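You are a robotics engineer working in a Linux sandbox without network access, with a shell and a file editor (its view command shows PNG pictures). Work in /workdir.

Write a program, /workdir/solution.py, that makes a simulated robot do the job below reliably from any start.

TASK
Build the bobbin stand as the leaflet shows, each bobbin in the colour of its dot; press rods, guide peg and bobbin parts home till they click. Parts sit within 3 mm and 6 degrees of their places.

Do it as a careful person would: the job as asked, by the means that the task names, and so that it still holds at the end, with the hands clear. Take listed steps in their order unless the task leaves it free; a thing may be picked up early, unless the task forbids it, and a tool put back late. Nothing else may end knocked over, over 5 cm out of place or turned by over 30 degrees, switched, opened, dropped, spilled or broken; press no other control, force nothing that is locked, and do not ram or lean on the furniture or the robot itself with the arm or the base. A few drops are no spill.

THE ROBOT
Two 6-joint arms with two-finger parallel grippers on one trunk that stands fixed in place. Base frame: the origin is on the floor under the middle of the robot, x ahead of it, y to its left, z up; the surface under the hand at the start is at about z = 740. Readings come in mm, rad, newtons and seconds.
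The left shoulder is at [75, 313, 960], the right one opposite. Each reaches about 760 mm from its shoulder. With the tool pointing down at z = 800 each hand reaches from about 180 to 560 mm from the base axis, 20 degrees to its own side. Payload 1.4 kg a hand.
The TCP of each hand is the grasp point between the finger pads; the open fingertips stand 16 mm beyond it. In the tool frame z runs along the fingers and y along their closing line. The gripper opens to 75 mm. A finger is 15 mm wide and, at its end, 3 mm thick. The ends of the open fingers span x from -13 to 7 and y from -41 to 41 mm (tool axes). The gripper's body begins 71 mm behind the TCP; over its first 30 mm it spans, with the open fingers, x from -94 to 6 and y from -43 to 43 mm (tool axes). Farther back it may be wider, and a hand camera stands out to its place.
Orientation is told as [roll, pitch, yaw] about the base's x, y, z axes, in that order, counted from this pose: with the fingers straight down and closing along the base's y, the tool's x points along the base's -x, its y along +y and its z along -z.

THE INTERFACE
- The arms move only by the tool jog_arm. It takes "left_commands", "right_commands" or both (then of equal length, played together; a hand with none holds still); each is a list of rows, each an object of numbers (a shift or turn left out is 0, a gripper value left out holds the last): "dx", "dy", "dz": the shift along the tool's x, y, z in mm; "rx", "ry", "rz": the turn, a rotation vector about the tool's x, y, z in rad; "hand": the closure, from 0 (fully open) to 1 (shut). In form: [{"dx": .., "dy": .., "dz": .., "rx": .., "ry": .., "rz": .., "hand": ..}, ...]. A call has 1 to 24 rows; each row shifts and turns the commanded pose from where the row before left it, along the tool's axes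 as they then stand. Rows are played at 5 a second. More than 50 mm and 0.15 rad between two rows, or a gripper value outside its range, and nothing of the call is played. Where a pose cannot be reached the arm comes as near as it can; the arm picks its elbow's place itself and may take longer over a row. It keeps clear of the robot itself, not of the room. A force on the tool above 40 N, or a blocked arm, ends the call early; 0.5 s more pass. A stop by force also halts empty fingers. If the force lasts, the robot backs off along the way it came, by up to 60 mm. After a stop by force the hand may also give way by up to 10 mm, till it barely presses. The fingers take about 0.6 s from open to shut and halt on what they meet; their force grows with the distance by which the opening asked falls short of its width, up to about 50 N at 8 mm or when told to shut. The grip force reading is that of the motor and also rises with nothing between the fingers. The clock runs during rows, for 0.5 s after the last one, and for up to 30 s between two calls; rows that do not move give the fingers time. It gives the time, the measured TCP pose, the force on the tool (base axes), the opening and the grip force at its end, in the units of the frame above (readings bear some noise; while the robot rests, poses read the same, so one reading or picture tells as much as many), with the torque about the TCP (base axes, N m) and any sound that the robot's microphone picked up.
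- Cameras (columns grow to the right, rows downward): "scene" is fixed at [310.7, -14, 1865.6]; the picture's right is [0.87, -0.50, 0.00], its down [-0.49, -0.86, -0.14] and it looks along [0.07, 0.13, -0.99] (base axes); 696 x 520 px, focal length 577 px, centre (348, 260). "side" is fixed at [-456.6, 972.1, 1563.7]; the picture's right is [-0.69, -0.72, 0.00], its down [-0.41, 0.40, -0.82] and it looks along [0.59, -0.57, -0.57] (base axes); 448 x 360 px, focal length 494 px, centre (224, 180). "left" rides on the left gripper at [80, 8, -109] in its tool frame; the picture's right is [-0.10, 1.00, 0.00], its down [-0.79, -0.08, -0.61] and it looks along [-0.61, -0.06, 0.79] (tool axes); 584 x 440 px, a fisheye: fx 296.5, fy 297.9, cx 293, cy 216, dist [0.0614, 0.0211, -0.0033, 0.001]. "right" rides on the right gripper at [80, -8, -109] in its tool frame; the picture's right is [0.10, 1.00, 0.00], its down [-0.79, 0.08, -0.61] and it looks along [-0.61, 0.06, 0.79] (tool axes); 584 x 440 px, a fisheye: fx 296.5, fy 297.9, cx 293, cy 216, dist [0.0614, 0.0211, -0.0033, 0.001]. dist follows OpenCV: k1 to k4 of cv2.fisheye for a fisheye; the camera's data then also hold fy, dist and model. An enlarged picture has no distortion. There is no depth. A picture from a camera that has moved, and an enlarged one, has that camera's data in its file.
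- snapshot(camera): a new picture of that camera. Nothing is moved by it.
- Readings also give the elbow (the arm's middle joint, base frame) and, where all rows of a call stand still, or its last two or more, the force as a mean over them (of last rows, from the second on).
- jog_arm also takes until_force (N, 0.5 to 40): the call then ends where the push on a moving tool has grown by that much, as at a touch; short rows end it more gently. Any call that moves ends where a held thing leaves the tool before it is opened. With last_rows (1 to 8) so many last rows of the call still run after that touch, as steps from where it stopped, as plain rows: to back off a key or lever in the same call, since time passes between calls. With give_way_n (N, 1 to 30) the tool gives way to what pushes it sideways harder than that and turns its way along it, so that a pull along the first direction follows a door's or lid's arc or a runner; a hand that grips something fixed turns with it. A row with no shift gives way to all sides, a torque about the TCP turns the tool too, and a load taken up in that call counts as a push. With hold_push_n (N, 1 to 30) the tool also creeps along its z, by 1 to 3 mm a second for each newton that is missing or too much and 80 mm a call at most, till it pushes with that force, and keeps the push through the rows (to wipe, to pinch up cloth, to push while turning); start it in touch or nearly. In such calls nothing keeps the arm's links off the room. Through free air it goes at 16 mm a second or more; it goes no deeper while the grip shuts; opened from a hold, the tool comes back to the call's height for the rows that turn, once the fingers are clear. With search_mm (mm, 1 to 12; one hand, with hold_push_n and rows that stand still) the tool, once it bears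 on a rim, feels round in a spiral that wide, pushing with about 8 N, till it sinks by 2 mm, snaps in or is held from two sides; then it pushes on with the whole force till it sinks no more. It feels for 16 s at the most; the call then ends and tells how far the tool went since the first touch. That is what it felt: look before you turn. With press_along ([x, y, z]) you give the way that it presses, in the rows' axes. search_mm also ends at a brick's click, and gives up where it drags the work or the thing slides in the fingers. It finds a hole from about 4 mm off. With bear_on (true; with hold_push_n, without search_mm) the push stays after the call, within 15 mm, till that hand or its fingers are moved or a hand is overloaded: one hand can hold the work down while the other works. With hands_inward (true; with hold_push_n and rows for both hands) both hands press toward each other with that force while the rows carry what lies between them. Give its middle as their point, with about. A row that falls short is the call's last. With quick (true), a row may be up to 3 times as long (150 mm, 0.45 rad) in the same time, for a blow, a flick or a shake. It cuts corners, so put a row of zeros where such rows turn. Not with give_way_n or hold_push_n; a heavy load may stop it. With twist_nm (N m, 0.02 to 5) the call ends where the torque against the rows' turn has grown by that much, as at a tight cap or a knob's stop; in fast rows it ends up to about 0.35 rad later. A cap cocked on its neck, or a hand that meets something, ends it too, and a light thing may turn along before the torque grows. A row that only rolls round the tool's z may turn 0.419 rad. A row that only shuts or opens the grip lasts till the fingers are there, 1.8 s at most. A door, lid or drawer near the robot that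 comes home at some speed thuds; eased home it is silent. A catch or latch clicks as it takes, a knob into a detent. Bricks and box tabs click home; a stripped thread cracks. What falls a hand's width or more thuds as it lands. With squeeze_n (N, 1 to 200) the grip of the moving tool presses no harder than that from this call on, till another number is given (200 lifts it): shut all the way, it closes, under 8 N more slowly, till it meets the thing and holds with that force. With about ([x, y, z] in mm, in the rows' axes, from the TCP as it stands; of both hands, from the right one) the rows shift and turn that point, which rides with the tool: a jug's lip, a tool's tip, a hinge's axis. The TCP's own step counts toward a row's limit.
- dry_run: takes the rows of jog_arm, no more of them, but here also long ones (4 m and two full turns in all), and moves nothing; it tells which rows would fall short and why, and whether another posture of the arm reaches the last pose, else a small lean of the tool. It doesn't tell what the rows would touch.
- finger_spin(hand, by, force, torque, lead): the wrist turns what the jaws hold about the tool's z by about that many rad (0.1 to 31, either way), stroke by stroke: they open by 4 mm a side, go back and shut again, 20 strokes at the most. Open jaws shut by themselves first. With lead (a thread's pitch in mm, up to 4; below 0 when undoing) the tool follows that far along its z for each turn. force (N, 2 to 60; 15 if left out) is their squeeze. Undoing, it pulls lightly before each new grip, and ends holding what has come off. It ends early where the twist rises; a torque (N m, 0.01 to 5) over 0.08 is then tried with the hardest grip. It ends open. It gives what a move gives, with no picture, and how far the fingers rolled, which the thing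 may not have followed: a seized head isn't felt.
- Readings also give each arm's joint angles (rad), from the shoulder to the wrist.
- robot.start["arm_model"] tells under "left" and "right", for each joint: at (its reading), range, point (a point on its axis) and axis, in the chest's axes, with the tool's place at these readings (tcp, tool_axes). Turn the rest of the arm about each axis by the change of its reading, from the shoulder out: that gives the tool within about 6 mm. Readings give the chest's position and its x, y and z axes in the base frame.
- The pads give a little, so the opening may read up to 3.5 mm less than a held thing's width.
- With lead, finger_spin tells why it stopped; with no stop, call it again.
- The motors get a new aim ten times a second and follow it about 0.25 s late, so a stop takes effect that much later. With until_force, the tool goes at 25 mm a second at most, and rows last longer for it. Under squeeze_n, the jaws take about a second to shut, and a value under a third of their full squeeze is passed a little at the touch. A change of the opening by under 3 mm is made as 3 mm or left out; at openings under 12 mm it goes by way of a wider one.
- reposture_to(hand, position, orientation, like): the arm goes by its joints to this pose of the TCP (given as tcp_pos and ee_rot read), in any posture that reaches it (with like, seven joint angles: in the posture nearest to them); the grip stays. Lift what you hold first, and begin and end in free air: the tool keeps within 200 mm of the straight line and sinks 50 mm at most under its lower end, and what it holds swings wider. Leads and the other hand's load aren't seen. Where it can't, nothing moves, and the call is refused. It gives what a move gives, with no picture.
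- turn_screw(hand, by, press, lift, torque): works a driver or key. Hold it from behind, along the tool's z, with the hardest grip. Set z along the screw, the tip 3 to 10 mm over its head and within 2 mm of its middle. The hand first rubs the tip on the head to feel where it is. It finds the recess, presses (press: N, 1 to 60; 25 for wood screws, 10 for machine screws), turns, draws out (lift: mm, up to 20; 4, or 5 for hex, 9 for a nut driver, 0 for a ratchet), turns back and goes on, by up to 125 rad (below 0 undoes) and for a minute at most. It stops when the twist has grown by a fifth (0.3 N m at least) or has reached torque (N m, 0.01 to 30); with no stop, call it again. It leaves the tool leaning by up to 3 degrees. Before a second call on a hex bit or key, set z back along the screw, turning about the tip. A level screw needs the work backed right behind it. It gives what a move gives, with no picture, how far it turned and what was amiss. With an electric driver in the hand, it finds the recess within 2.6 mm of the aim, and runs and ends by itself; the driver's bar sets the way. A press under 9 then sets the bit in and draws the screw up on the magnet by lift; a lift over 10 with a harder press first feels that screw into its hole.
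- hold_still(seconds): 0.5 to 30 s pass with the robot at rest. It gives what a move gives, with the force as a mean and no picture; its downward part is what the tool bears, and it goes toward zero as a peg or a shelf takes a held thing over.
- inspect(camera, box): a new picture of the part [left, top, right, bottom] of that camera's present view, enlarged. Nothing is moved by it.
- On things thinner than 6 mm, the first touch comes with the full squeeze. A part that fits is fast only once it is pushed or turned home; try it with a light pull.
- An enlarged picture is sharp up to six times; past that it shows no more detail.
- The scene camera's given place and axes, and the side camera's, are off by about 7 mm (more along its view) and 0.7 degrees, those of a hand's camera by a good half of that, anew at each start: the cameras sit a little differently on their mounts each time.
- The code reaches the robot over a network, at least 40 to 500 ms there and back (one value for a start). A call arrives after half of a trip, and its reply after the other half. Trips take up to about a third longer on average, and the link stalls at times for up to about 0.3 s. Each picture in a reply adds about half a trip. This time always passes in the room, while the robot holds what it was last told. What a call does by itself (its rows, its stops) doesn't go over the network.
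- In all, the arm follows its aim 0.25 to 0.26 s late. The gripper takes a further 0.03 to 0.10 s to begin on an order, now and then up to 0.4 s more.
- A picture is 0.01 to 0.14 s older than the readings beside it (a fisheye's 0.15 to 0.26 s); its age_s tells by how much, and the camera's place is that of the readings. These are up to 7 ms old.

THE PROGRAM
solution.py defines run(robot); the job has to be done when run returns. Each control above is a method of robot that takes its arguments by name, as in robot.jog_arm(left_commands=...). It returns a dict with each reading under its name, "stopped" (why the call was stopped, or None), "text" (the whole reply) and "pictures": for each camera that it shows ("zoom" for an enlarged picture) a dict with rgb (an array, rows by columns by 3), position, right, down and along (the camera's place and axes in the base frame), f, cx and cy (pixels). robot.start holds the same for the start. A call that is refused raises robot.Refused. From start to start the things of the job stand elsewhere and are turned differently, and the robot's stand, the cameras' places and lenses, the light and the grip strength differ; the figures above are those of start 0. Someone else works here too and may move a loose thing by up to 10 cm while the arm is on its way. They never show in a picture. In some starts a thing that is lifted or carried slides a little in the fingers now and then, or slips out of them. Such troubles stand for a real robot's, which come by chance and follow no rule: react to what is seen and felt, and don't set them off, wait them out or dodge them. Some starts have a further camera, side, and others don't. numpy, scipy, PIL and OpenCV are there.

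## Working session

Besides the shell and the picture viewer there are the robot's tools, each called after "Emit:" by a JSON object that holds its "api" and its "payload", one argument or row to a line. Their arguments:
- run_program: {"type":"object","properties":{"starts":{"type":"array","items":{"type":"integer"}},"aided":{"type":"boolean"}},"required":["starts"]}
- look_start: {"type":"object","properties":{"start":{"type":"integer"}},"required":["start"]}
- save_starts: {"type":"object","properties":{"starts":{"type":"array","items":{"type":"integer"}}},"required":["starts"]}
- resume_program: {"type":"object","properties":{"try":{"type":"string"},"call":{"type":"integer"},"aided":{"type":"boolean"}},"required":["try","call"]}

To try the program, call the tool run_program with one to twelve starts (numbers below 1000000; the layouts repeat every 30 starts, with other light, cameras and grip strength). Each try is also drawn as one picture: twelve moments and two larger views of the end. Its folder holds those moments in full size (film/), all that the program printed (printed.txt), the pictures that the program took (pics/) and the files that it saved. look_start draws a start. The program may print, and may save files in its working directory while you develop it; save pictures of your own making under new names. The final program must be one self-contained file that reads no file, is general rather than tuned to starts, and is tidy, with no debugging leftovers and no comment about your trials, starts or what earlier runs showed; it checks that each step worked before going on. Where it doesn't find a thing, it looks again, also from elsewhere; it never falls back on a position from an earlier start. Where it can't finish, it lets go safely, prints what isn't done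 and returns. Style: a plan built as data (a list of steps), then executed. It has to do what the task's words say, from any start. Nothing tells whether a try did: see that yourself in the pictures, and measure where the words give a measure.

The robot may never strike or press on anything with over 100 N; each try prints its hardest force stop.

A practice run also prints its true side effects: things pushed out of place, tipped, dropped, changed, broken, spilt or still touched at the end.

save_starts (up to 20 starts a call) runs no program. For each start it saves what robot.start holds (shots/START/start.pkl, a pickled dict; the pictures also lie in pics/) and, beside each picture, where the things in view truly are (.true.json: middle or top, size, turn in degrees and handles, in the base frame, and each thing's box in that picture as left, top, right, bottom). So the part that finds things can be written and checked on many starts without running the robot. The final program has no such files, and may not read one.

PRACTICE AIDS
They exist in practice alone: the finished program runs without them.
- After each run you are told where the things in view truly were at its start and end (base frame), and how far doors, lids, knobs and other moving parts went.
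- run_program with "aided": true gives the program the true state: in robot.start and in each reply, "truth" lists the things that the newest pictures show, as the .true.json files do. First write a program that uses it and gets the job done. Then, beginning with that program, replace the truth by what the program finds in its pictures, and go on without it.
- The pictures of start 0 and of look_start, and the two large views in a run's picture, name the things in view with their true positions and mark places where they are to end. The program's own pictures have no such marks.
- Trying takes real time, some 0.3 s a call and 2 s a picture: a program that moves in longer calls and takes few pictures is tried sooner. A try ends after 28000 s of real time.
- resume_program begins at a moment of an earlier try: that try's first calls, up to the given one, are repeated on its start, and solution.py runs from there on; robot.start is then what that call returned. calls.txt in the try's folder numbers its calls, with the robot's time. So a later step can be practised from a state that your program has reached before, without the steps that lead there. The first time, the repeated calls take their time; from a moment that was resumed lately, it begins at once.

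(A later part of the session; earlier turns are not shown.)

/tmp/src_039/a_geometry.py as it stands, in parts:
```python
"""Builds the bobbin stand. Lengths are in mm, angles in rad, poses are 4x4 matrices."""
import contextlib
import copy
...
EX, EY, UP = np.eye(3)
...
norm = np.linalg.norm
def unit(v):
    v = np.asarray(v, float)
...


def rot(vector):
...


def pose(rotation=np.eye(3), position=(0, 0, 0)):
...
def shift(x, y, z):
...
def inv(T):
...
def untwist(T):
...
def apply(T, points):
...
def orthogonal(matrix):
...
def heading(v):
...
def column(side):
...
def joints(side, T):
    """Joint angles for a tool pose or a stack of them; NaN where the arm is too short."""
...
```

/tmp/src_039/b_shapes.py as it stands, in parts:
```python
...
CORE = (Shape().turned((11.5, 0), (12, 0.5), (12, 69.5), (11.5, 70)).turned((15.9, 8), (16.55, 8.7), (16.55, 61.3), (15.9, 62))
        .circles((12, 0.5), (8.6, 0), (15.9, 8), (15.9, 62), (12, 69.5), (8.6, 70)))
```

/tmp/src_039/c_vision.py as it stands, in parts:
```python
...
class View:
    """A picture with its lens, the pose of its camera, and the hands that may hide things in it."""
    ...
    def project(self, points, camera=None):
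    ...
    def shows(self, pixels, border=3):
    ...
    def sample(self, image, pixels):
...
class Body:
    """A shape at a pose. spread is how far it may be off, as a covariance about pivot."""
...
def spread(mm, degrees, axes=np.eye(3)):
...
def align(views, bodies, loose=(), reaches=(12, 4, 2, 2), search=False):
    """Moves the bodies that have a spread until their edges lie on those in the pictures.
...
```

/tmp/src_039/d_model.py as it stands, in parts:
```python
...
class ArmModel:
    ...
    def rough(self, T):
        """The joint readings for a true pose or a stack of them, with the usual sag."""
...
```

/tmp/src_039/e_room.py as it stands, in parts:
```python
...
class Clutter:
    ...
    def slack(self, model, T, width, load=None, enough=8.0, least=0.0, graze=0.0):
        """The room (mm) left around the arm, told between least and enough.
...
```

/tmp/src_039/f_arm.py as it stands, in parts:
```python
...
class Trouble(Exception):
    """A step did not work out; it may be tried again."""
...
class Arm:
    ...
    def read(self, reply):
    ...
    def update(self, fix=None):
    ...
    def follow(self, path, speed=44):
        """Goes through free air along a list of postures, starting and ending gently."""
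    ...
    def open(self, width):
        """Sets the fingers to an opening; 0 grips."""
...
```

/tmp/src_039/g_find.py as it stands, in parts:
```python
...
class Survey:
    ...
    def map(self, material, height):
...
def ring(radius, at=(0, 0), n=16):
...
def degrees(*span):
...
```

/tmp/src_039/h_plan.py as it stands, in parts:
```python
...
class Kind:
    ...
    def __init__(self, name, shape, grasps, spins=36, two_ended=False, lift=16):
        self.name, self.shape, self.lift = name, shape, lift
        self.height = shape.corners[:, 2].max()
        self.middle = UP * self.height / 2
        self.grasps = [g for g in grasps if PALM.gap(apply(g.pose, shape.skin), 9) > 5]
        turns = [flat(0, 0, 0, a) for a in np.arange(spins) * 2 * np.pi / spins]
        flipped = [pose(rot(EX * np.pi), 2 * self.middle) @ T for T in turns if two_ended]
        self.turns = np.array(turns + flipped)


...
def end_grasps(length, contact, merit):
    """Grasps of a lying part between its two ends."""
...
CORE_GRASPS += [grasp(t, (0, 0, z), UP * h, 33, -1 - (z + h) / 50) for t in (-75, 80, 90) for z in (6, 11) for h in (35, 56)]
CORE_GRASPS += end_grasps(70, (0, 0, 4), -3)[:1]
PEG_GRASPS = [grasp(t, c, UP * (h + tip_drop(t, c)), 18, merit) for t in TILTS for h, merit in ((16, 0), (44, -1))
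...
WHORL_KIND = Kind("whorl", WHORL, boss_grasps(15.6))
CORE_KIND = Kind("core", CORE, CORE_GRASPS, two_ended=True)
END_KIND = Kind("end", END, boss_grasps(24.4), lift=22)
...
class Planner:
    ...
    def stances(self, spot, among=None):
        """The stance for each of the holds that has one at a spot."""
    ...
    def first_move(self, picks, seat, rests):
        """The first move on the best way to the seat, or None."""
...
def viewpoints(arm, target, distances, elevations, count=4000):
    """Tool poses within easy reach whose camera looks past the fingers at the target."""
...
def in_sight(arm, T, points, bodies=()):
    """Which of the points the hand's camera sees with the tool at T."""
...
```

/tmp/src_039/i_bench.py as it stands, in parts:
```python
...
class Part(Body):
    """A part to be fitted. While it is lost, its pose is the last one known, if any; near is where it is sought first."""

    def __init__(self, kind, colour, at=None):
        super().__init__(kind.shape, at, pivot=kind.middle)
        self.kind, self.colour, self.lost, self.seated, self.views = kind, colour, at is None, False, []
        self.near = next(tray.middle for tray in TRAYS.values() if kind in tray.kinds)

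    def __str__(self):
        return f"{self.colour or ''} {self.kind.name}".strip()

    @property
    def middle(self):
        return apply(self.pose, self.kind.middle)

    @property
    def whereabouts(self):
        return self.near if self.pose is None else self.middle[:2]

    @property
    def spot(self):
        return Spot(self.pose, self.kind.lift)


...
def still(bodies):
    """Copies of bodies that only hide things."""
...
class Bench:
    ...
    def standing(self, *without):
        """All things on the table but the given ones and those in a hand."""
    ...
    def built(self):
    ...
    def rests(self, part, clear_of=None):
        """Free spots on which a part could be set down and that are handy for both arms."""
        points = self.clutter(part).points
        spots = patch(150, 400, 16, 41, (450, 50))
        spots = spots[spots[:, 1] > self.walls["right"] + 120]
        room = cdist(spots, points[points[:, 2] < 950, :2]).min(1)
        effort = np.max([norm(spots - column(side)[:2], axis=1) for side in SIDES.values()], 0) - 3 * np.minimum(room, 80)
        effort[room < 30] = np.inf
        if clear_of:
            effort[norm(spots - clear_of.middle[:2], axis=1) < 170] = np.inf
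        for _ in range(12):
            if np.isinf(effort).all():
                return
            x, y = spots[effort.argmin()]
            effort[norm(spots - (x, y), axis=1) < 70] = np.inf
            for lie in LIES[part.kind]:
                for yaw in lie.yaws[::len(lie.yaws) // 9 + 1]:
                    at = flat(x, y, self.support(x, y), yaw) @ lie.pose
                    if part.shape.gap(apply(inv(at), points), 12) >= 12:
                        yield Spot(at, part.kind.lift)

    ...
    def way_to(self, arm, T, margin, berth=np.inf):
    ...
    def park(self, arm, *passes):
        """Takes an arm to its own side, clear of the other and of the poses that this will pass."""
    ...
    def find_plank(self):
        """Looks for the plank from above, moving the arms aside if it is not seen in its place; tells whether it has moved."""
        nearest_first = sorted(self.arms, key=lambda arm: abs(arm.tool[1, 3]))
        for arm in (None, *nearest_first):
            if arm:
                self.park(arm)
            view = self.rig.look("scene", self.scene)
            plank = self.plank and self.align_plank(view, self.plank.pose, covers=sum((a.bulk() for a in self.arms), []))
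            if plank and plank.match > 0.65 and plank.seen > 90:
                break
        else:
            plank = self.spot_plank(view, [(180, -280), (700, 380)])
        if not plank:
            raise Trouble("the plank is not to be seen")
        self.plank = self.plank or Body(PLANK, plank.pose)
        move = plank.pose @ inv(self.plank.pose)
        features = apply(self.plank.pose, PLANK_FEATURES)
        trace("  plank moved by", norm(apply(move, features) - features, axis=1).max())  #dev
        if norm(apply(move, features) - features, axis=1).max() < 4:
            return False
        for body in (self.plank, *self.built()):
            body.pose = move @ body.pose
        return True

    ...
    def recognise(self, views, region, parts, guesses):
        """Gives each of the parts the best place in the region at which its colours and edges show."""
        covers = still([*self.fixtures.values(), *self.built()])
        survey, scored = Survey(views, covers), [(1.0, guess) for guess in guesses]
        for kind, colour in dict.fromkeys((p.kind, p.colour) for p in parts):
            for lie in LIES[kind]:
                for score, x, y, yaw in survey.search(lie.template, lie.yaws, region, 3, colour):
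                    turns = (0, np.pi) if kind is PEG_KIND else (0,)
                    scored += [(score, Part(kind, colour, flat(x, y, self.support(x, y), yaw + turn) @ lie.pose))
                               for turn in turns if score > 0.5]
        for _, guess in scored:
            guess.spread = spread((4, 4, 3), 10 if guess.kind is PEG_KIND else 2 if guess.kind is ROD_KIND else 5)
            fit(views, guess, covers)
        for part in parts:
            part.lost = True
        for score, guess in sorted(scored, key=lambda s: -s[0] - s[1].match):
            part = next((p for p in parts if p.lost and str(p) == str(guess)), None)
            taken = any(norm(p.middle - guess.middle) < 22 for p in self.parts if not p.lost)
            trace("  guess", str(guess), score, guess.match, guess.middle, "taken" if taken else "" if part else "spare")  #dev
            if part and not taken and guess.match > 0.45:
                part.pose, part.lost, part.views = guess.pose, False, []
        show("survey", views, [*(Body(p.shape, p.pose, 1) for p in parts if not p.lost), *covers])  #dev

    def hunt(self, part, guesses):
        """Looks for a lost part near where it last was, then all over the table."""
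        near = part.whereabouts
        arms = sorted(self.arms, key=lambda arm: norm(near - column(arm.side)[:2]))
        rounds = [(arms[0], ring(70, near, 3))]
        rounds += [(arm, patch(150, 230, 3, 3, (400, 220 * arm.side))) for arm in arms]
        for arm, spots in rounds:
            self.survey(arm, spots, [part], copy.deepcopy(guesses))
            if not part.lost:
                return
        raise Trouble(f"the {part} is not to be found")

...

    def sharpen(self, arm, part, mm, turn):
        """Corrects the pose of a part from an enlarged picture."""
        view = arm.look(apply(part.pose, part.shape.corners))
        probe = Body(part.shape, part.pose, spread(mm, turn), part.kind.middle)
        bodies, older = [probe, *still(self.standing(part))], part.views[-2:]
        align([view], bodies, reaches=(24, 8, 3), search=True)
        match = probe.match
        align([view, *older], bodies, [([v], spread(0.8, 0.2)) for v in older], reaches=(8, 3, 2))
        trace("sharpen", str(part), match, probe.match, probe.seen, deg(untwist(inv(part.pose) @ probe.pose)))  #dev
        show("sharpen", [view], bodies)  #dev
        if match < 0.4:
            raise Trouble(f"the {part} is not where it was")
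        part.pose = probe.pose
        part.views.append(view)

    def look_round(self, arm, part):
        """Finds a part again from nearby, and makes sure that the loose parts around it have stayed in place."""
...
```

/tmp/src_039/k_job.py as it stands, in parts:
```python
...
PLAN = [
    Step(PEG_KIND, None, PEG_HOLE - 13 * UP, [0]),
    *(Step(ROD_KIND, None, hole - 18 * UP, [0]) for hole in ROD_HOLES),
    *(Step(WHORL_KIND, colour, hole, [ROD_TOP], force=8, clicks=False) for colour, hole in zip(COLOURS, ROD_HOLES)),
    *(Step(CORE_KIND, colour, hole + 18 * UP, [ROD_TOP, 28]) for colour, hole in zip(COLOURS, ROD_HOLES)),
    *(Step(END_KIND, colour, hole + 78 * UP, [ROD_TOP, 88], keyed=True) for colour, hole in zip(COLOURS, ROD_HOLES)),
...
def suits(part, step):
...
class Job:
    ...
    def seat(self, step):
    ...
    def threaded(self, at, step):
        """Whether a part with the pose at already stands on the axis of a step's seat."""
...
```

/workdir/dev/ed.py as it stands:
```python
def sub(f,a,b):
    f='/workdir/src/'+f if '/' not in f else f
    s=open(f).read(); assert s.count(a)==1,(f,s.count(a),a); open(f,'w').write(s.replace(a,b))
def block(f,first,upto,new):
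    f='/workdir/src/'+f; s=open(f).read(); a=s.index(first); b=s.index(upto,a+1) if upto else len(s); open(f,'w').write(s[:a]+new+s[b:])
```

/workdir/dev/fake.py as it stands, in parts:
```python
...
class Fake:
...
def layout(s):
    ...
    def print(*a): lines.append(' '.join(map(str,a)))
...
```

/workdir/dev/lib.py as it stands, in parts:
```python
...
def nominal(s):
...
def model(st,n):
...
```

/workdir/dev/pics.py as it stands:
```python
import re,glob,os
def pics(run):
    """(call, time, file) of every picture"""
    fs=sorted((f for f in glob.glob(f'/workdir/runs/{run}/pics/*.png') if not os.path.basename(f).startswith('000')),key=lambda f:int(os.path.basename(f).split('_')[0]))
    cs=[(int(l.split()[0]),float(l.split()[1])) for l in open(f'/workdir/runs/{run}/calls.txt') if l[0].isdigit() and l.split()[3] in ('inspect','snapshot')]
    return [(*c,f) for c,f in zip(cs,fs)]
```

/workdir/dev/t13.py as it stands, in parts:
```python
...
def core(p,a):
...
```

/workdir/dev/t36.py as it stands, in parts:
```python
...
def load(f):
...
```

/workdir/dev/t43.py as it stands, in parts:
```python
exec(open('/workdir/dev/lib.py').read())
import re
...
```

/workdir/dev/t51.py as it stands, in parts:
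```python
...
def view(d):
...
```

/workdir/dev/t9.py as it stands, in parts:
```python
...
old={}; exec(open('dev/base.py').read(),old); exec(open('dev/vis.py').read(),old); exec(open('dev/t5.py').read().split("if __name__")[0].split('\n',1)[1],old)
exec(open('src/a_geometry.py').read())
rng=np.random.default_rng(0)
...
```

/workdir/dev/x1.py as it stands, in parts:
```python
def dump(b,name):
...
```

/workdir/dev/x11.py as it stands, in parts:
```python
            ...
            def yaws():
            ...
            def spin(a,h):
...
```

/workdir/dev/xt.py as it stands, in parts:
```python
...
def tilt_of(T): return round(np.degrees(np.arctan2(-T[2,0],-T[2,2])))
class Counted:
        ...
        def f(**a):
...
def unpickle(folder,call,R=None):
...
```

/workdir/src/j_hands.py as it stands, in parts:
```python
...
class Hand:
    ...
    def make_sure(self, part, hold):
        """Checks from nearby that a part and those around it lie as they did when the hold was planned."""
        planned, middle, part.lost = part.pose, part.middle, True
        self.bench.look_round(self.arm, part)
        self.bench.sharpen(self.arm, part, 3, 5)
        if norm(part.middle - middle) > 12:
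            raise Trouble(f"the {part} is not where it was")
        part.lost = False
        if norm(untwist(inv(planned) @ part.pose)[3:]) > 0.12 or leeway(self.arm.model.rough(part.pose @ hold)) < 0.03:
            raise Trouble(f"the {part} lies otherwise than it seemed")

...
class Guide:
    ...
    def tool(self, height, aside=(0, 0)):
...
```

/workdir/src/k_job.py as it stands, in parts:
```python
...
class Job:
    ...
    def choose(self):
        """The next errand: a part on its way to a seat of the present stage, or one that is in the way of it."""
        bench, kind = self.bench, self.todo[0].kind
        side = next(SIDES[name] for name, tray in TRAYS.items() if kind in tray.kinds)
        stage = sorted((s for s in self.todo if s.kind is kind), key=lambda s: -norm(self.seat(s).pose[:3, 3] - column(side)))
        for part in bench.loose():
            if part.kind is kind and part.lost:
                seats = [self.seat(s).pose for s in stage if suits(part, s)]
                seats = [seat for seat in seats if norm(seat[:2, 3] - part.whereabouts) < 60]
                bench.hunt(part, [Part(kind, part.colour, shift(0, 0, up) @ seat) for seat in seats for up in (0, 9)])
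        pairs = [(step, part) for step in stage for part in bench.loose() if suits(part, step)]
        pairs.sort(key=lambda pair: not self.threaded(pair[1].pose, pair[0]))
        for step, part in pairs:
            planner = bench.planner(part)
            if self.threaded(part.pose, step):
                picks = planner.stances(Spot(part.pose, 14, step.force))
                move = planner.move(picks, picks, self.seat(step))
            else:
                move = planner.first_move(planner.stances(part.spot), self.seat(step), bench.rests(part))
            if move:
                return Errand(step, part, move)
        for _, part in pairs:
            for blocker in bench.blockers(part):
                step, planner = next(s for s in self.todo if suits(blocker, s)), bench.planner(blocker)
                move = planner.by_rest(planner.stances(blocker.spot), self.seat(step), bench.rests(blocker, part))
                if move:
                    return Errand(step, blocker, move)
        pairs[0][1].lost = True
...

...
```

View /tmp/s.png

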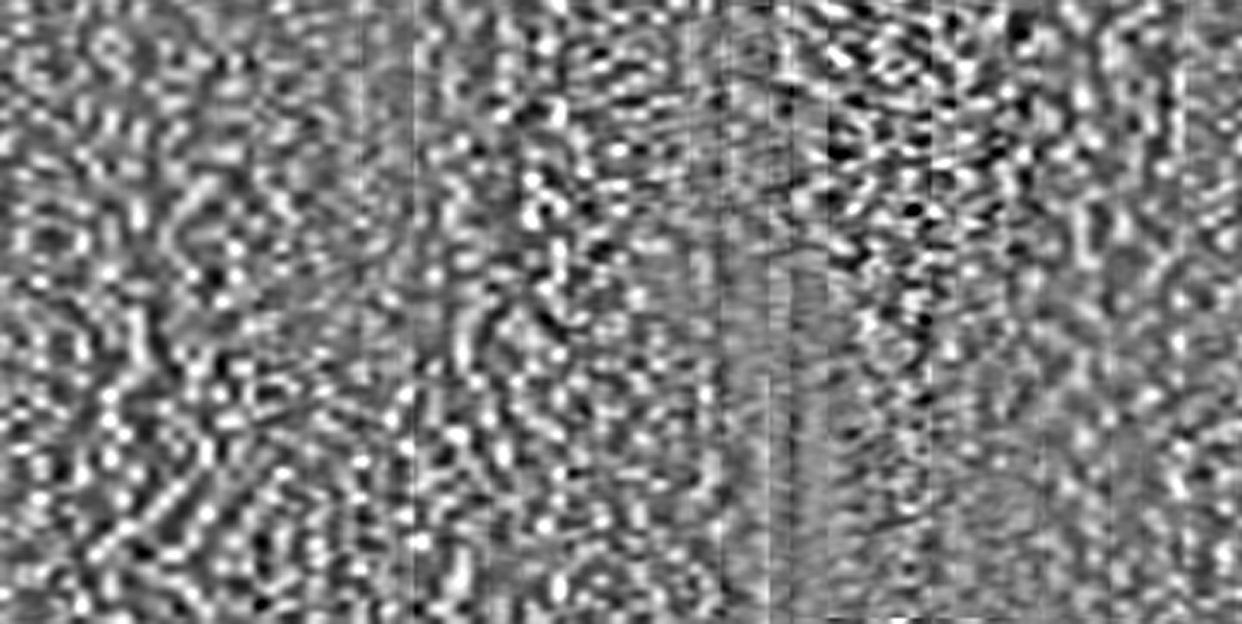

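```bash
cd /workdir && cat > dev/t55.py <<'E'
# side views of seated cores -> /tmp/seen_RUN.pkl
exec(open('dev/lib.py').read()); exec(open('dev/trace.py').read()); exec(open('dev/xt.py').read())
from pics import pics
def trace(*a): pass
R=sys.argv[1]; D=[]
for d in sorted(glob.glob(f'runs/{R}_start*')):
    run=d[5:]; flips={}
    for l in open(d+'/trace.txt'):
        w=l.split()
        if w[:1]==['FACT'] and len(w)>5 and w[3]=='flip': flips[w[1]]=int(w[4])
    C={int(f[-8:-4]):None for f in sorted(glob.glob(d+'/c[0-9]*.pkl'))}
    for n in C: C[n]=unpickle(run,n)
    P=pics(run); Z=[(p,q) for p,q in zip(P[1:],P) if 'zoom' in p[2] and ('left' in q[2] or 'right' in q[2])]
    last=None; cnt=0
    for p,q in Z:
        ns=[n for n in C if n<p[0]]
        if not ns: continue
        b=C[max(ns)].bench; cores=[c for c in b.built() if c.kind is CORE_KIND]
        if not cores: continue
        arm=b.arms['right' in q[2].split('/')[-1]]; pic=json.load(open(p[2][:-4]+'.json'))
        told=pose(orthogonal(np.array([pic[k] for k in ("right","down","along")]).T),pic['position'])
        cam=arm.model.tool(joints(arm.side,told@inv(nominal(arm.side))))@arm.model.mount
        if np.isnan(cam).any() or last is not None and min(norm(cam[:3,3]-l) for l in last)<25: continue
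        last=(last or [])+[cam[:3,3]]
        pic['rgb']=cv2.imread(p[2])[...,::-1]; v=View(pic,cam)
        for c in cores:
            T=shift(*c.middle)@pose(rot(EX*np.pi*flips.get(c.colour,0)))@shift(0,0,-35); eye=apply(inv(T),cam[:3,3])-(0,0,35)
            if not v.shows(v.project(apply(T,[(0,0,20),(0,0,50)])),10).all() or abs(eye[2])>norm(eye[:2]): continue
            body=Body(CORE,T,spread(2.5,1),(0,0,35)); align([v],[body,*still([o for o in b.built() if o is not c])],reaches=(24,8,3,2),search=True)
            if body.match>.35: D.append(dict(run=run,col=c.colour,file=p[2],mount=cam,pose=body.pose,match=body.match,width=75,flip=flips.get(c.colour))); cnt+=1
    print(run,cnt,flush=True)
pickle.dump(D,open(f'/tmp/seen_{R}.pkl','wb'))
E
time python dev/t55.py 039
```

```text
039_start10 10
039_start12 29
039_start14 27
039_start15 22
039_start16 13
039_start17 29
039_start18 18
039_start19 26
039_start3 16
039_start6 48
039_start8 7
039_start9 25
real	0m25.436s
user	0m40.434s
sys	0m0.434s
```

```bash
cd /workdir && cat > dev/t56.py <<'E'
exec(open('dev/t51.py').read().split("if __name__")[0])
D=[d for d in D if -25<apply(inv(d['pose']),d['mount'][:3,3])[2]<95 and d['match']>.5]+[d for d in pickle.load(open('/tmp/seen_039.pkl','rb')) if d['flip'] is not None]
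def blur(a,s): return cv2.GaussianBlur(a,(0,0),s)
def mottle(view,at,s1=1.4,s2=4):
    eye=apply(inv(at),view.camera[:3,3])
    azimuth,z=np.meshgrid(np.arctan2(eye[1],eye[0])+np.radians(np.arange(-59.5,60)),np.arange(9.125,61,.25),indexing='ij')
    pixels=view.project(apply(at,np.dstack([16.2*np.cos(azimuth),16.2*np.sin(azimuth),z])))
    shade=np.log(view.sample(view.rgb,pixels).sum(-1)+10)
    m=blur(shade,s1)-blur(shade,s2); m-=cv2.blur(m,(1,31))
    return m/(blur(m*m,8)+0.012**2)*0.024*view.shows(pixels)
def corr(T,m):
    c=np.fft.irfft2(np.fft.rfft2(T)*np.fft.rfft2(m,T.shape).conj(),T.shape); return c/c.std()
Z=np.r_[-5:6]
def best(T,m):
    c=corr(T,m)[:,Z]; k=np.unravel_index(c.argmax(),c.shape); return c.max(),k[0],Z[k[1]]
if __name__=='__main__':
    M=[mottle(view(d),d['pose']) for d in D]; T=pickle.load(open('/tmp/avg.pkl','rb'))[0]
    def build(T,use):
        S=np.zeros_like(T); W=S.copy(); B=[best(T,m) for m in M]
        for m,(sc,a,z),u in zip(M,B,use):
            if sc>6.5 and u:
                P=np.zeros_like(T); P[:120]=m*sc; S+=np.roll(P,(a,z),(0,1)); P[:120]=sc*blur(m*m,8)**.5; W+=np.roll(P,(a,z),(0,1))
        return S/(W+3),B,W
    for it in range(4):
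        T,B,W=build(T,[1]*len(M)); print(sum(b[0]>6.5 for b in B),len(B),W.mean(1)[::30].round())
    pickle.dump(T,open('/tmp/avg2.pkl','wb'))
    cv2.imwrite('/tmp/s.png',cv2.resize(np.clip(128+T.T*90,0,255).astype(np.uint8),None,fx=3.45,fy=3,interpolation=cv2.INTER_CUBIC))
    runs=sorted({d['run'] for d in D})
    for size in ((208,360),(52,90),(40,72),(32,64),(24,48)):
        res=[]
        for k in range(3):
            test=[d['run'] in runs[k::3] for d in D]; Tk=build(T,[not t for t in test])[0]
            small=np.sign(cv2.resize(Tk,size,interpolation=cv2.INTER_AREA)); big=cv2.resize(small,(208,360),interpolation=cv2.INTER_LINEAR)
            res+=[(best(big,m)[0],best(big,m[::-1,::-1])[0],i) for i,(m,t) in enumerate(zip(M,test)) if t]
        r=np.array(res); print(size,'right',np.percentile(r[:,0],[0,5,10,25,50,90]).round(1),'wrong',np.percentile(r[:,1],[50,90,99,100]).round(1),'share margin>2',np.mean(r[:,0]-r[:,1]>2).round(2),'worst',(r[:,0]-r[:,1]).min().round(1))
E
python dev/t56.py
```

```text
265 319 [1980. 2092. 2064. 1545. 1182.  970.  783.  741.  621.  733.  895. 1441.]
272 319 [1975. 2068. 1999. 1491. 1195.  992.  838.  859.  728.  827.  999. 1489.]
272 319 [1970. 2072. 1995. 1488. 1195.  995.  842.  869.  738.  823. 1000. 1486.]
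272 319 [1970. 2072. 1996. 1488. 1197.  995.  843.  870.  739.  824. 1000. 1486.]
(208, 360) right [ 2.3  3.   3.6 12.7 17.4 20.2] wrong [3.1 3.7 4.  4.3] share margin>2 0.86 worst -1.0
(52, 90) right [ 2.5  3.   3.5 10.4 13.9 16.4] wrong [3.1 3.6 4.1 4.6] share margin>2 0.85 worst -1.2
(40, 72) right [ 2.3  2.9  3.3  8.8 11.6 14. ] wrong [3.  3.5 4.  4.3] share margin>2 0.83 worst -1.1
(32, 64) right [ 2.1  2.9  3.3  7.2  9.7 11.6] wrong [3.  3.6 4.2 4.7] share margin>2 0.82 worst -1.2
(24, 48) right [2.2 2.7 3.1 5.1 6.9 8.7] wrong [2.9 3.4 3.9 4.4] share margin>2 0.76 worst -1.2
```

```bash
cd /workdir && cat > dev/t57.py <<'E'
exec(open('dev/t56.py').read().split("if __name__=='__main__':\n    M=")[0])
T=pickle.load(open('/tmp/avg2.pkl','rb')); small=cv2.resize(T,(40,72),interpolation=cv2.INTER_AREA)>0
open('/tmp/yarn.hex','w').write(np.packbits(small).tobytes().hex())
big=cv2.resize(small-.5,(208,360)); R={}; bad=[]
for d in D:
    v=view(d); m=mottle(v,d['pose']); sc=best(big,m)[0]; dist=norm(apply(d['pose'],(0,0,35))-v.camera[:3,3]); R.setdefault((d['run'][9:],d['col'][0]),[]).append(sc)
    d.update(sc=sc,ppm=v.focal[0]/dist)
    if sc<5.5:
        c=v.project(apply(d['pose'],(0,0,35))); im=cv2.getRectSubPix(v.rgb[...,::-1].astype(np.uint8).copy(),(int(90*d['ppm']),)*2,tuple(map(float,c))); im=cv2.resize(im,(150,150)); cv2.putText(im,f"{d['run'][9:]}{d['col'][0]} {d['ppm']:.1f}",(2,14),0,.5,(0,255,255),1); bad.append(im)
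print({k[0]+k[1]:(round(max(v)),round(np.median(v))) for k,v in R.items()})
for lo,hi in ((0,2),(2,3),(3,4),(4,6),(6,20)): s=[d['sc'] for d in D if lo<=d['ppm']<hi]; print(lo,hi,len(s),s and np.percentile(s,[10,25,50,90]).round(1))
bad=(bad+[bad[0]*0]*10)[:len(bad)//10*10+10]; cv2.imwrite('/tmp/s.png',np.vstack([np.hstack(bad[k:k+10]) for k in range(0,len(bad),10)]))
E
python dev/t57.py
```

```text
{'10p': (13, 11), '10t': (14, 11), '10o': (15, 13), '12o': (16, 13), '12p': (16, 11), '12t': (15, 11), '14p': (15, 12), '14t': (15, 11), '14o': (15, 15), '15p': (15, 12), '15t': (15, 12), '15o': (13, 13), '16p': (17, 13), '16o': (15, 14), '17p': (15, 10), '19o': (16, 12), '19t': (13, 10), '19p': (14, 13), '3p': (15, 13), '3t': (13, 12), '6o': (15, 11), '6t': (14, 12), '8o': (14, 12), '8t': (13, 10), '9p': (14, 10), '9t': (14, 13), '16t': (12, 3), '17t': (13, 8), '17o': (16, 14), '18p': (13, 13), '18t': (10, 9), '18o': (13, 7), '3o': (12, 4), '8p': (3, 3)}
0 2 27 [ 9.5 10.6 12.4 14.3]
2 3 22 [ 2.9  3.3  7.7 13.9]
3 4 69 [ 3.2  6.4 12.  14.1]
4 6 148 [ 3.1  7.8 11.8 14. ]
6 20 53 [10.3 11.5 12.8 14.6]
```

View /tmp/s.png

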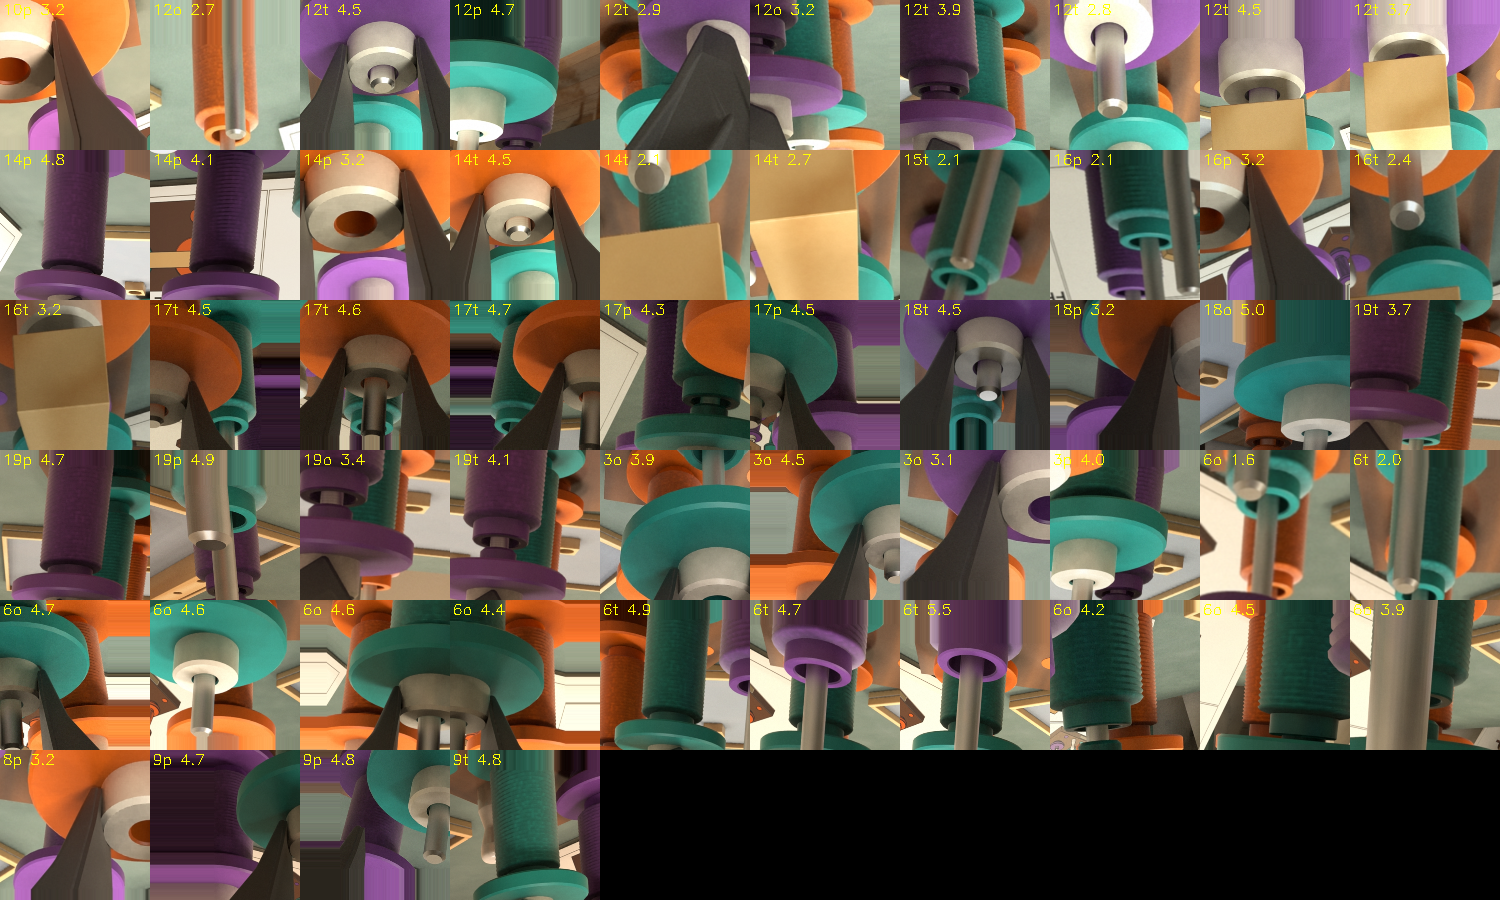

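```bash
cd /workdir && sed -n 60,133p src/g_find.py && cat > /tmp/e3.py <<'E'
import sys,base64; sys.path.insert(0,'/workdir/dev')
from ed import *
b=base64.b64encode(bytes.fromhex(open('/tmp/yarn.hex').read())).decode()
lines='\n'.join(f'    "{b[i:i+120]}"' for i in range(0,len(b),120))
open('/workdir/src/gg_yarn.py','w').write(f'''

# -------------------------------------------------- which way up a core is

# A core takes its end only at the top. Its outline is the same either way up, but the faint mottle
# of its yarn is not. These are the light and dark spots of the yarn, 72 around by 40 from foot to top.
YARN_SPOTS = (
{lines})
YARN = cv2.resize(np.unpackbits(np.frombuffer(base64.b64decode(YARN_SPOTS), np.uint8)).reshape(72, 40) - 0.5, (208, 360))


def blur(image, width):
    return cv2.GaussianBlur(image, (0, 0), width)


def yarn_likeness(view, at):
    """How clearly (in standard deviations) a view shows the mottle of a core with the pose at, whatever its spin."""
    eye = apply(inv(at), view.camera[:3, 3])
    around, up = np.meshgrid(heading(eye) + degrees(-60, 60, 1), np.arange(9.125, 61, 0.25), indexing="ij")
    pixels = view.project(apply(at, np.dstack([16.2 * np.cos(around), 16.2 * np.sin(around), up])))
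    shade = np.log(view.sample(view.rgb, pixels).sum(-1) + 10)
    mottle = blur(shade, 1.4) - blur(shade, 4)
    mottle -= cv2.blur(mottle, (1, 31))
    mottle *= view.shows(pixels) / (blur(mottle ** 2, 8) + 0.012 ** 2)
    likeness = np.fft.irfft2(np.fft.rfft2(YARN) * np.fft.rfft2(mottle, YARN.shape).conj(), YARN.shape)
    return likeness[:, np.arange(-12, 13)].max() / (likeness.std() + 1e-9)
''')
sub('a_geometry.py','import contextlib','import base64\nimport contextlib')
sub('h_plan.py','CORE_GRASPS, two_ended=True)','CORE_GRASPS)')
sub('h_plan.py','end_grasps(70, (0, 0, 4), -3)[:1]','end_grasps(70, (0, 0, 4), -3)')
sub('h_plan.py','''        flipped = [pose(rot(EX * np.pi), 2 * self.middle) @ T for T in turns if two_ended]
        self.turns = np.array(turns + flipped)''','''        self.flip = pose(rot(EX * np.pi), 2 * self.middle)
        self.turns = np.array(turns + [self.flip @ T for T in turns if two_ended])''')
B='i_bench.py'
sub(B,'''    """A part to be fitted. While it is lost, its pose is the last one known, if any; near is where it is sought first."""''','''    """A part to be fitted. While it is lost, its pose is the last one known, if any; near is where it is sought first.

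    The pose of a core may be the wrong way up until it has been oriented.
    """''')
sub(B,'''        self.kind, self.colour, self.lost, self.seated, self.views = kind, colour, at is None, False, []
''','''        self.kind, self.colour, self.views = kind, colour, []
        self.lost, self.oriented, self.seated = at is None, False, False
''')
sub(B,'part.pose, part.lost, part.views = guess.pose, False, []','part.pose, part.lost, part.oriented, part.views = guess.pose, False, False, []')
sub(B,'for yaw in lie.yaws[::len(lie.yaws) // 9 + 1]:','for yaw in degrees(0, 360, 40)[:len(lie.yaws)]:')
sub(B,'''    def sharpen(self, arm, part, mm, turn):''','''    def side_views(self, arm, part):
        """Takes the hand to one view of a part's side after another."""
        self.park(arm.other)
        tools, clutter = viewpoints(arm, part.middle, (190, 330), (20, 90)), self.clutter(beside=arm.other)
        sight, axis = part.middle - (tools @ arm.model.mount)[:, :3, 3], part.pose[:3, 2]
        effort = np.abs(arm.model.rough(tools) - arm.q).max(1)
        costs = 3 * (unit(sight) @ axis) ** 2 + norm(sight, axis=1) / 200 - 0.5 * np.abs(unit(sight)[:, 2]) + 0.2 * effort
        while np.isfinite(costs).any():
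            i = costs.argmin()
            costs[i] = np.inf
            side = part.middle - 12 * unit(sight[i]) + np.outer(np.linspace(-24, 24, 7), axis)
            if clutter.slack(arm.model, tools[i], arm.width, enough=20) < 20 or not in_sight(arm, tools[i], side, self.standing(part)).all():
                continue
            path = self.way_to(arm, tools[i], 14)
            costs += 2 * np.exp(-(norm(unit(sight) - unit(sight[i]), axis=1) / 0.5) ** 2)
            if path:
                arm.follow(path)
                yield

    def orient(self, core):
        """Tells a core's top from its foot, looking from several sides if need be."""
        arm, evidence = self.nearest_first(core)[0], np.zeros(2)
        for _ in itertools.islice(self.side_views(arm, core), 5):
            self.relocate(arm, core)
            poses = core.pose, core.pose @ core.kind.flip
            evidence += [max(yarn_likeness(core.views[-1], T) - 3, 0) ** 2 for T in poses]
            trace("orient", str(core), [yarn_likeness(core.views[-1], T) for T in poses])  #dev
            if np.ptp(evidence) > 9:
                core.pose, core.oriented = poses[evidence.argmax()], True
                return
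        raise Trouble(f"it is not to be seen which way up the {core} is")

    def relocate(self, arm, part):
        """Finds a part again from nearby; it is lost if it is not where it was."""
        middle, part.lost = part.middle, True
        self.look_round(arm, part)
        self.sharpen(arm, part, 3, 5)
        if norm(part.middle - middle) > 12:
            raise Trouble(f"the {part} is not where it was")
        part.lost = False

    def sharpen(self, arm, part, mm, turn):''')
sub(B,'''        near = part.whereabouts
        arms = sorted(self.arms, key=lambda arm: norm(near - column(arm.side)[:2]))
        rounds = [(arms[0], ring(70, near, 3))]''','''        arms = self.nearest_first(part)
        rounds = [(arms[0], ring(70, part.whereabouts, 3))]''')
sub(B,'''    def hunt(self, part, guesses):''','''    def nearest_first(self, part):
        return sorted(self.arms, key=lambda arm: norm(part.whereabouts - column(arm.side)[:2]))

    def hunt(self, part, guesses):''')
sub(B,'''        nearest_first = sorted(self.arms, key=lambda arm: abs(arm.tool[1, 3]))
        for arm in (None, *nearest_first):''','''        for arm in (None, *sorted(self.arms, key=lambda arm: abs(arm.tool[1, 3]))):''')
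block('j_hands.py','        planned, middle, part.lost = part.pose','        if norm(untwist(inv(planned)','''        planned = part.pose
        self.bench.relocate(self.arm, part)
''')
sub('k_job.py','''        for step, part in pairs:
            planner = bench.planner(part)
''','''        for step, part in pairs:
            if kind is CORE_KIND and not part.oriented and not self.threaded(part.pose, step):
                bench.orient(part)
            planner = bench.planner(part)
''')
E
python /tmp/e3.py; grep -n "def heading" -A3 src/*.py; grep -n "^def degrees" -A3 src/*.py; head -20 src/a_geometry.py
```

```text
class Survey:
    """Maps of the table from above, one for each material and height, merged from several views."""

    def __init__(self, views, covers=()):
        self.views, self.sources, self.maps = views, [], {}
        for view in views:
            looks = materials(view)
            looks["lit"] *= unhidden(view, (*view.hands, *covers))
            self.sources.append((view, looks))
        self.grid = np.stack(np.meshgrid(*(np.arange(*span, CELL) for span in FIELD.T), indexing="ij"), -1)

    def map(self, material, height):
        if (material, height) not in self.maps:
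            points = np.dstack([self.grid, np.full(self.grid.shape[:2], height)])
            total, weight = 0.0, 0.02
            for view, looks in self.sources:
                pixels, rays = view.project(points), points - view.camera[:3, 3]
                lit, value = view.sample(np.dstack([looks["lit"], looks[material]]), pixels).transpose(2, 0, 1)
                distance = norm(rays, axis=-1)
                share = lit * view.shows(pixels) * np.minimum(view.focal[0] / distance, 1) * (rays[..., 2] / distance) ** 4
                total, weight = total + share * value, weight + share
            self.maps[material, height] = np.pad(np.float32(total / weight), 150)
        return self.maps[material, height]

    def search(self, template, yaws, region=FIELD, count=3, own=None):
        """The best places (score, x, y, yaw) of a template: rows of material (None: own), height, points, weight."""
        (x0, y0), (x1, y1) = ((np.clip(region, *FIELD) - FIELD[0]) / CELL).astype(int)
        scores = np.zeros((len(yaws), x1 - x0, y1 - y0), np.float32)
        for score, yaw in zip(scores, yaws):
            for material, height, points, weight in template:
                image = self.map(material or own, height)
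                steps = np.rint(points @ rot(UP * yaw)[:2, :2].T / CELL).astype(int) + 150
                score += sum(image[x0 + i:x1 + i, y0 + j:y1 + j] for i, j in steps) * (weight / len(points))
        best, found = scores.max(0), []
        for _ in range(count):
            i, j = np.unravel_index(best.argmax(), best.shape)
            found.append((float(best[i, j]), *self.grid[x0 + i, y0 + j], yaws[scores[:, i, j].argmax()]))
            cv2.circle(best, (int(j), int(i)), 12, -9, -1)
        return found


def ring(radius, at=(0, 0), n=16):
    return circle(0, radius, n)[0][:, :2] + at[:2]


def patch(x, y, nx, ny, at=(0, 0)):
    return np.array(list(itertools.product(np.linspace(-x, x, nx), np.linspace(-y, y, ny)))) + at


def border(x, y, nx, ny, at=(0, 0)):
    return np.r_[patch(x, y, nx, 2, at), patch(x, y, 2, ny + 2, at)[np.arange(2 * ny + 4) % (ny + 2) % (ny + 1) > 0]]


def degrees(*span):
    return np.radians(np.arange(*span))


PLANK_TEMPLATE = [("walnut", PLANK_TOP, border(128, 53, 10, 4), 0.5), ("walnut", PLANK_TOP, border(147, 72, 10, 4), -0.5)]
PLANK_TEMPLATE += [(colour, PLANK_TOP, ring(radius, dot, 6), weight) for colour, dot in zip(COLOURS, DOTS)
                   for radius, weight in ((4, 0.2), (16, -0.2))]
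RIM_TEMPLATE = [("beech", 750.0, border(127.5, 167.5, 14, 16), 1.3), ("beech", 750.0, border(141, 181, 7, 8), -1)]
RACK_TEMPLATE = [("beech", 768.0, patch(86, 8, 12, 2, (0, 120)), 0.4)] + [(*row[:3], row[3] * 0.6) for row in RIM_TEMPLATE]
LEAFLET_TEMPLATE = [("white", TABLE + up * 0.866, patch(0, 200, 1, 12, (up / 2, 0)), weight)
                    for up, weight in ((8, 0.6), (60, 0.4))] + [("white", TABLE, patch(0, 200, 1, 12, (-15, 0)), -1)]


def fit(views, body, covers):
    """Aligns a body with the three views that show it best."""
    counts = [len(visible_edges(view, body, covers)[0]) for view in views]
    best = [copy.copy(views[i]) for i in np.argsort(counts)[::-1][:3]]
    align(best[:1], [body, *covers], reaches=(12, 5), search=True)
    align(best, [body, *covers], [([view], spread(1.0, 0.25)) for view in best[1:]], reaches=(7, 3, 2))
    return body.match
src/a_geometry.py:76:def heading(v):
src/a_geometry.py-77-    return np.arctan2(v[1], v[0])
src/a_geometry.py-78-
src/a_geometry.py-79-
src/g_find.py:114:def degrees(*span):
src/g_find.py-115-    return np.radians(np.arange(*span))
src/g_find.py-116-
src/g_find.py-117-
"""Builds the bobbin stand. Lengths are in mm, angles in rad, poses are 4x4 matrices."""
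import base64
import contextlib
import copy
import functools
import itertools
import re
from collections import namedtuple

import cv2
import numpy as np
from scipy.spatial import ConvexHull
from scipy.spatial.distance import cdist
from scipy.spatial.transform import Rotation

# ------------------------------------------------------------------ geometry

EX, EY, UP = np.eye(3)
TABLE, TRAY, PLANK_TOP = 740.0, 746.0, 770.0
norm = np.linalg.norm
```

```bash
cd /workdir && python - <<'E'
import sys; sys.path.insert(0,'/workdir/dev')
from ed import *
block('i_bench.py','    def orient(self, core):','    def relocate(','''    def orient(self, core):
        """Tells a core's top from its foot, looking from several sides if need be."""
        arm, evidence, turns = self.nearest_first(core)[0], np.zeros(2), (np.eye(4), core.kind.flip)
        for _ in itertools.islice(self.side_views(arm, core), 5):
            self.relocate(arm, core)
            likeness = np.array([yarn_likeness(core.views[-1], core.pose @ turn) for turn in turns])
            trace("orient", str(core), likeness)  #dev
            evidence += np.maximum(likeness - 3, 0) ** 2
            core.oriented = np.ptp(evidence) > 9
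            if core.oriented:
                break
        core.pose = core.pose @ turns[evidence.argmax()]

''')
E
cat > dev/t58.py <<'E'
exec(open('dev/fake.py').read().split("if __name__=='__main__':")[0])
for s in map(int,sys.argv[1:]):
    r,job=layout(s); b=job.bench; out=[]
    for st in PLAN[:7]:
        p=next((p for p in b.parts if suits(p,st) and not p.seated),None)
        if p: p.pose,p.seated=job.seat(st).pose,True
    for st in PLAN[7:10]:
        p=next((p for p in b.parts if suits(p,st)),None)
        if not p: continue
        for f in (0,1):
            t0=time.process_time(); pl=b.planner(p); picks=pl.stances(p.spot); m=pl.first_move(picks,job.seat(st),b.rests(p))
            out.append(f"{p.colour[0]}{'^v'[f] if abs(p.pose[2,2])>.9 else ''} "+(f"{'' if m.target.force else 'R'}{m.score:.1f}({tilt_of(m.pick.tool)},{tilt_of(m.place.tool)})" if m else f'NONE/{len(picks)}')+f" {time.process_time()-t0:.0f}s")
            p.pose=p.pose@p.kind.flip
    builtins.print(s,' | '.join(out),flush=True)
E
export OMP_NUM_THREADS=1 OPENBLAS_NUM_THREADS=1; (timeout 570 python dev/t58.py 0 1 2 3 4 5 6 7 8 9 > /tmp/a.txt 2>&1 & timeout 570 python dev/t58.py 10 11 12 13 14 15 16 17 18 19 > /tmp/b.txt 2>&1; wait); cat /tmp/a.txt /tmp/b.txt
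```

```text
0 o -1.1(-20,70) 2s | o NONE/0 6s | t -1.6(-20,70) 1s | t -0.9(-20,70) 2s | p -1.0(-20,70) 1s | p R-3.9(-10,10) 7s
1 o -0.9(-20,70) 2s | o -0.8(-28,62) 1s | t -2.4(30,-60) 1s | t -1.6(-20,70) 1s | p -1.1(-20,70) 1s | p -0.9(-20,70) 1s
2 o -1.6(-20,70) 2s | o R-4.0(-10,-10) 4s | t -0.7(-20,70) 1s | t R-4.1(0,-10) 7s | p -0.8(-28,62) 1s | p R-2.8(30,30) 10s
3 o R-3.0(0,0) 4s | o -2.2(40,-50) 1s | t R-3.9(20,0) 6s | t -0.8(-20,70) 1s | p -0.8(-20,70) 1s | p R-3.0(15,15) 8s
4 o -1.1(-20,70) 1s | o -1.1(-20,70) 1s | t R-3.2(15,15) 6s | t -1.0(-20,70) 0s | p R-3.4(0,0) 3s | p R-2.4(50,-40) 4s
5 o -0.7(-20,70) 1s | o -4.2(15,-75) 1s | t^ -0.4(45,45) 2s | tv NONE/0 4s | p -0.7(-20,70) 1s | p R-3.8(15,15) 4s
6 o -1.2(-20,70) 1s | o -1.2(-20,70) 1s | t R-4.4(0,0) 5s | t -0.9(-20,70) 1s | p -1.0(-28,62) 2s | p -1.1(-20,70) 1s
7 o -3.6(30,-60) 1s | o -1.1(-20,70) 1s | t -1.4(-20,70) 1s | t -1.6(-20,70) 1s | p R-4.0(-10,0) 7s | p -0.9(-35,55) 1s
8 o -1.3(-28,62) 1s | o -3.9(30,-60) 1s | t -0.7(-20,70) 1s | t -4.0(-20,70) 1s | p^ -0.5(25,25) 4s | pv NONE/0 3s
9 o -1.1(-28,62) 2s | o -1.9(-20,70) 1s | t -0.8(-20,70) 1s | t -3.4(-10,80) 1s | p -0.9(-20,70) 1s | p -0.7(-35,55) 1s
10 o -1.0(-20,70) 1s | o R-3.1(15,15) 13s | t^ -0.7(55,55) 3s | tv NONE/0 4s | p -0.7(-20,70) 0s | p -2.6(-20,70) 1s
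11 o -1.1(-35,55) 1s | o -5.6(30,-60) 6s | t -0.8(-20,70) 1s | t R-2.1(50,-40) 4s | p -2.4(30,-60) 1s | p -3.5(-20,70) 1s
12 o -0.7(-20,70) 2s | o -1.7(30,-60) 1s | t -1.1(50,-40) 1s | t -1.0(-20,70) 1s | p -1.1(-20,70) 1s | p -1.3(-20,70) 1s
13 o R-4.1(20,10) 5s | o -3.2(-10,80) 1s | t R-6.1(50,0) 5s | t -2.6(-28,62) 2s | p R-2.9(0,0) 8s | p -2.0(40,-50) 1s
14 o -2.3(-20,70) 1s | o -1.5(-28,62) 2s | t -1.0(-28,62) 1s | t -1.4(-20,70) 1s | p -1.8(-20,70) 1s | p -1.8(-20,70) 1s
15 o -0.7(-35,55) 1s | o -0.8(-28,62) 1s | t -3.8(-20,70) 1s | t -3.1(-20,70) 0s | p -0.8(-35,55) 1s | p R-2.9(-10,-10) 3s
16 o -0.6(-35,55) 1s | o -0.9(-20,70) 1s | t R-3.3(0,0) 4s | t -2.4(40,-50) 1s | p -2.4(-28,62) 1s | p -2.3(40,-50) 1s
17 o -1.8(50,-40) 1s | o R-3.4(0,0) 5s | t -2.0(50,-40) 1s | t -2.2(-20,70) 0s | p -1.0(-35,55) 2s | p -0.9(-35,55) 1s
18 o R-5.4(0,-10) 9s | o -5.3(-20,70) 10s | t R-6.6(-10,-10) 12s | t R-7.8(0,0) 11s | p -2.1(39,-50) 1s | p R-5.0(0,10) 11s
19 o -1.7(50,-40) 1s | o -2.6(-28,62) 1s | t -0.7(-20,70) 0s | t -1.5(-28,62) 1s | p -1.2(-20,70) 1s | p -1.0(-20,70) 0s
```

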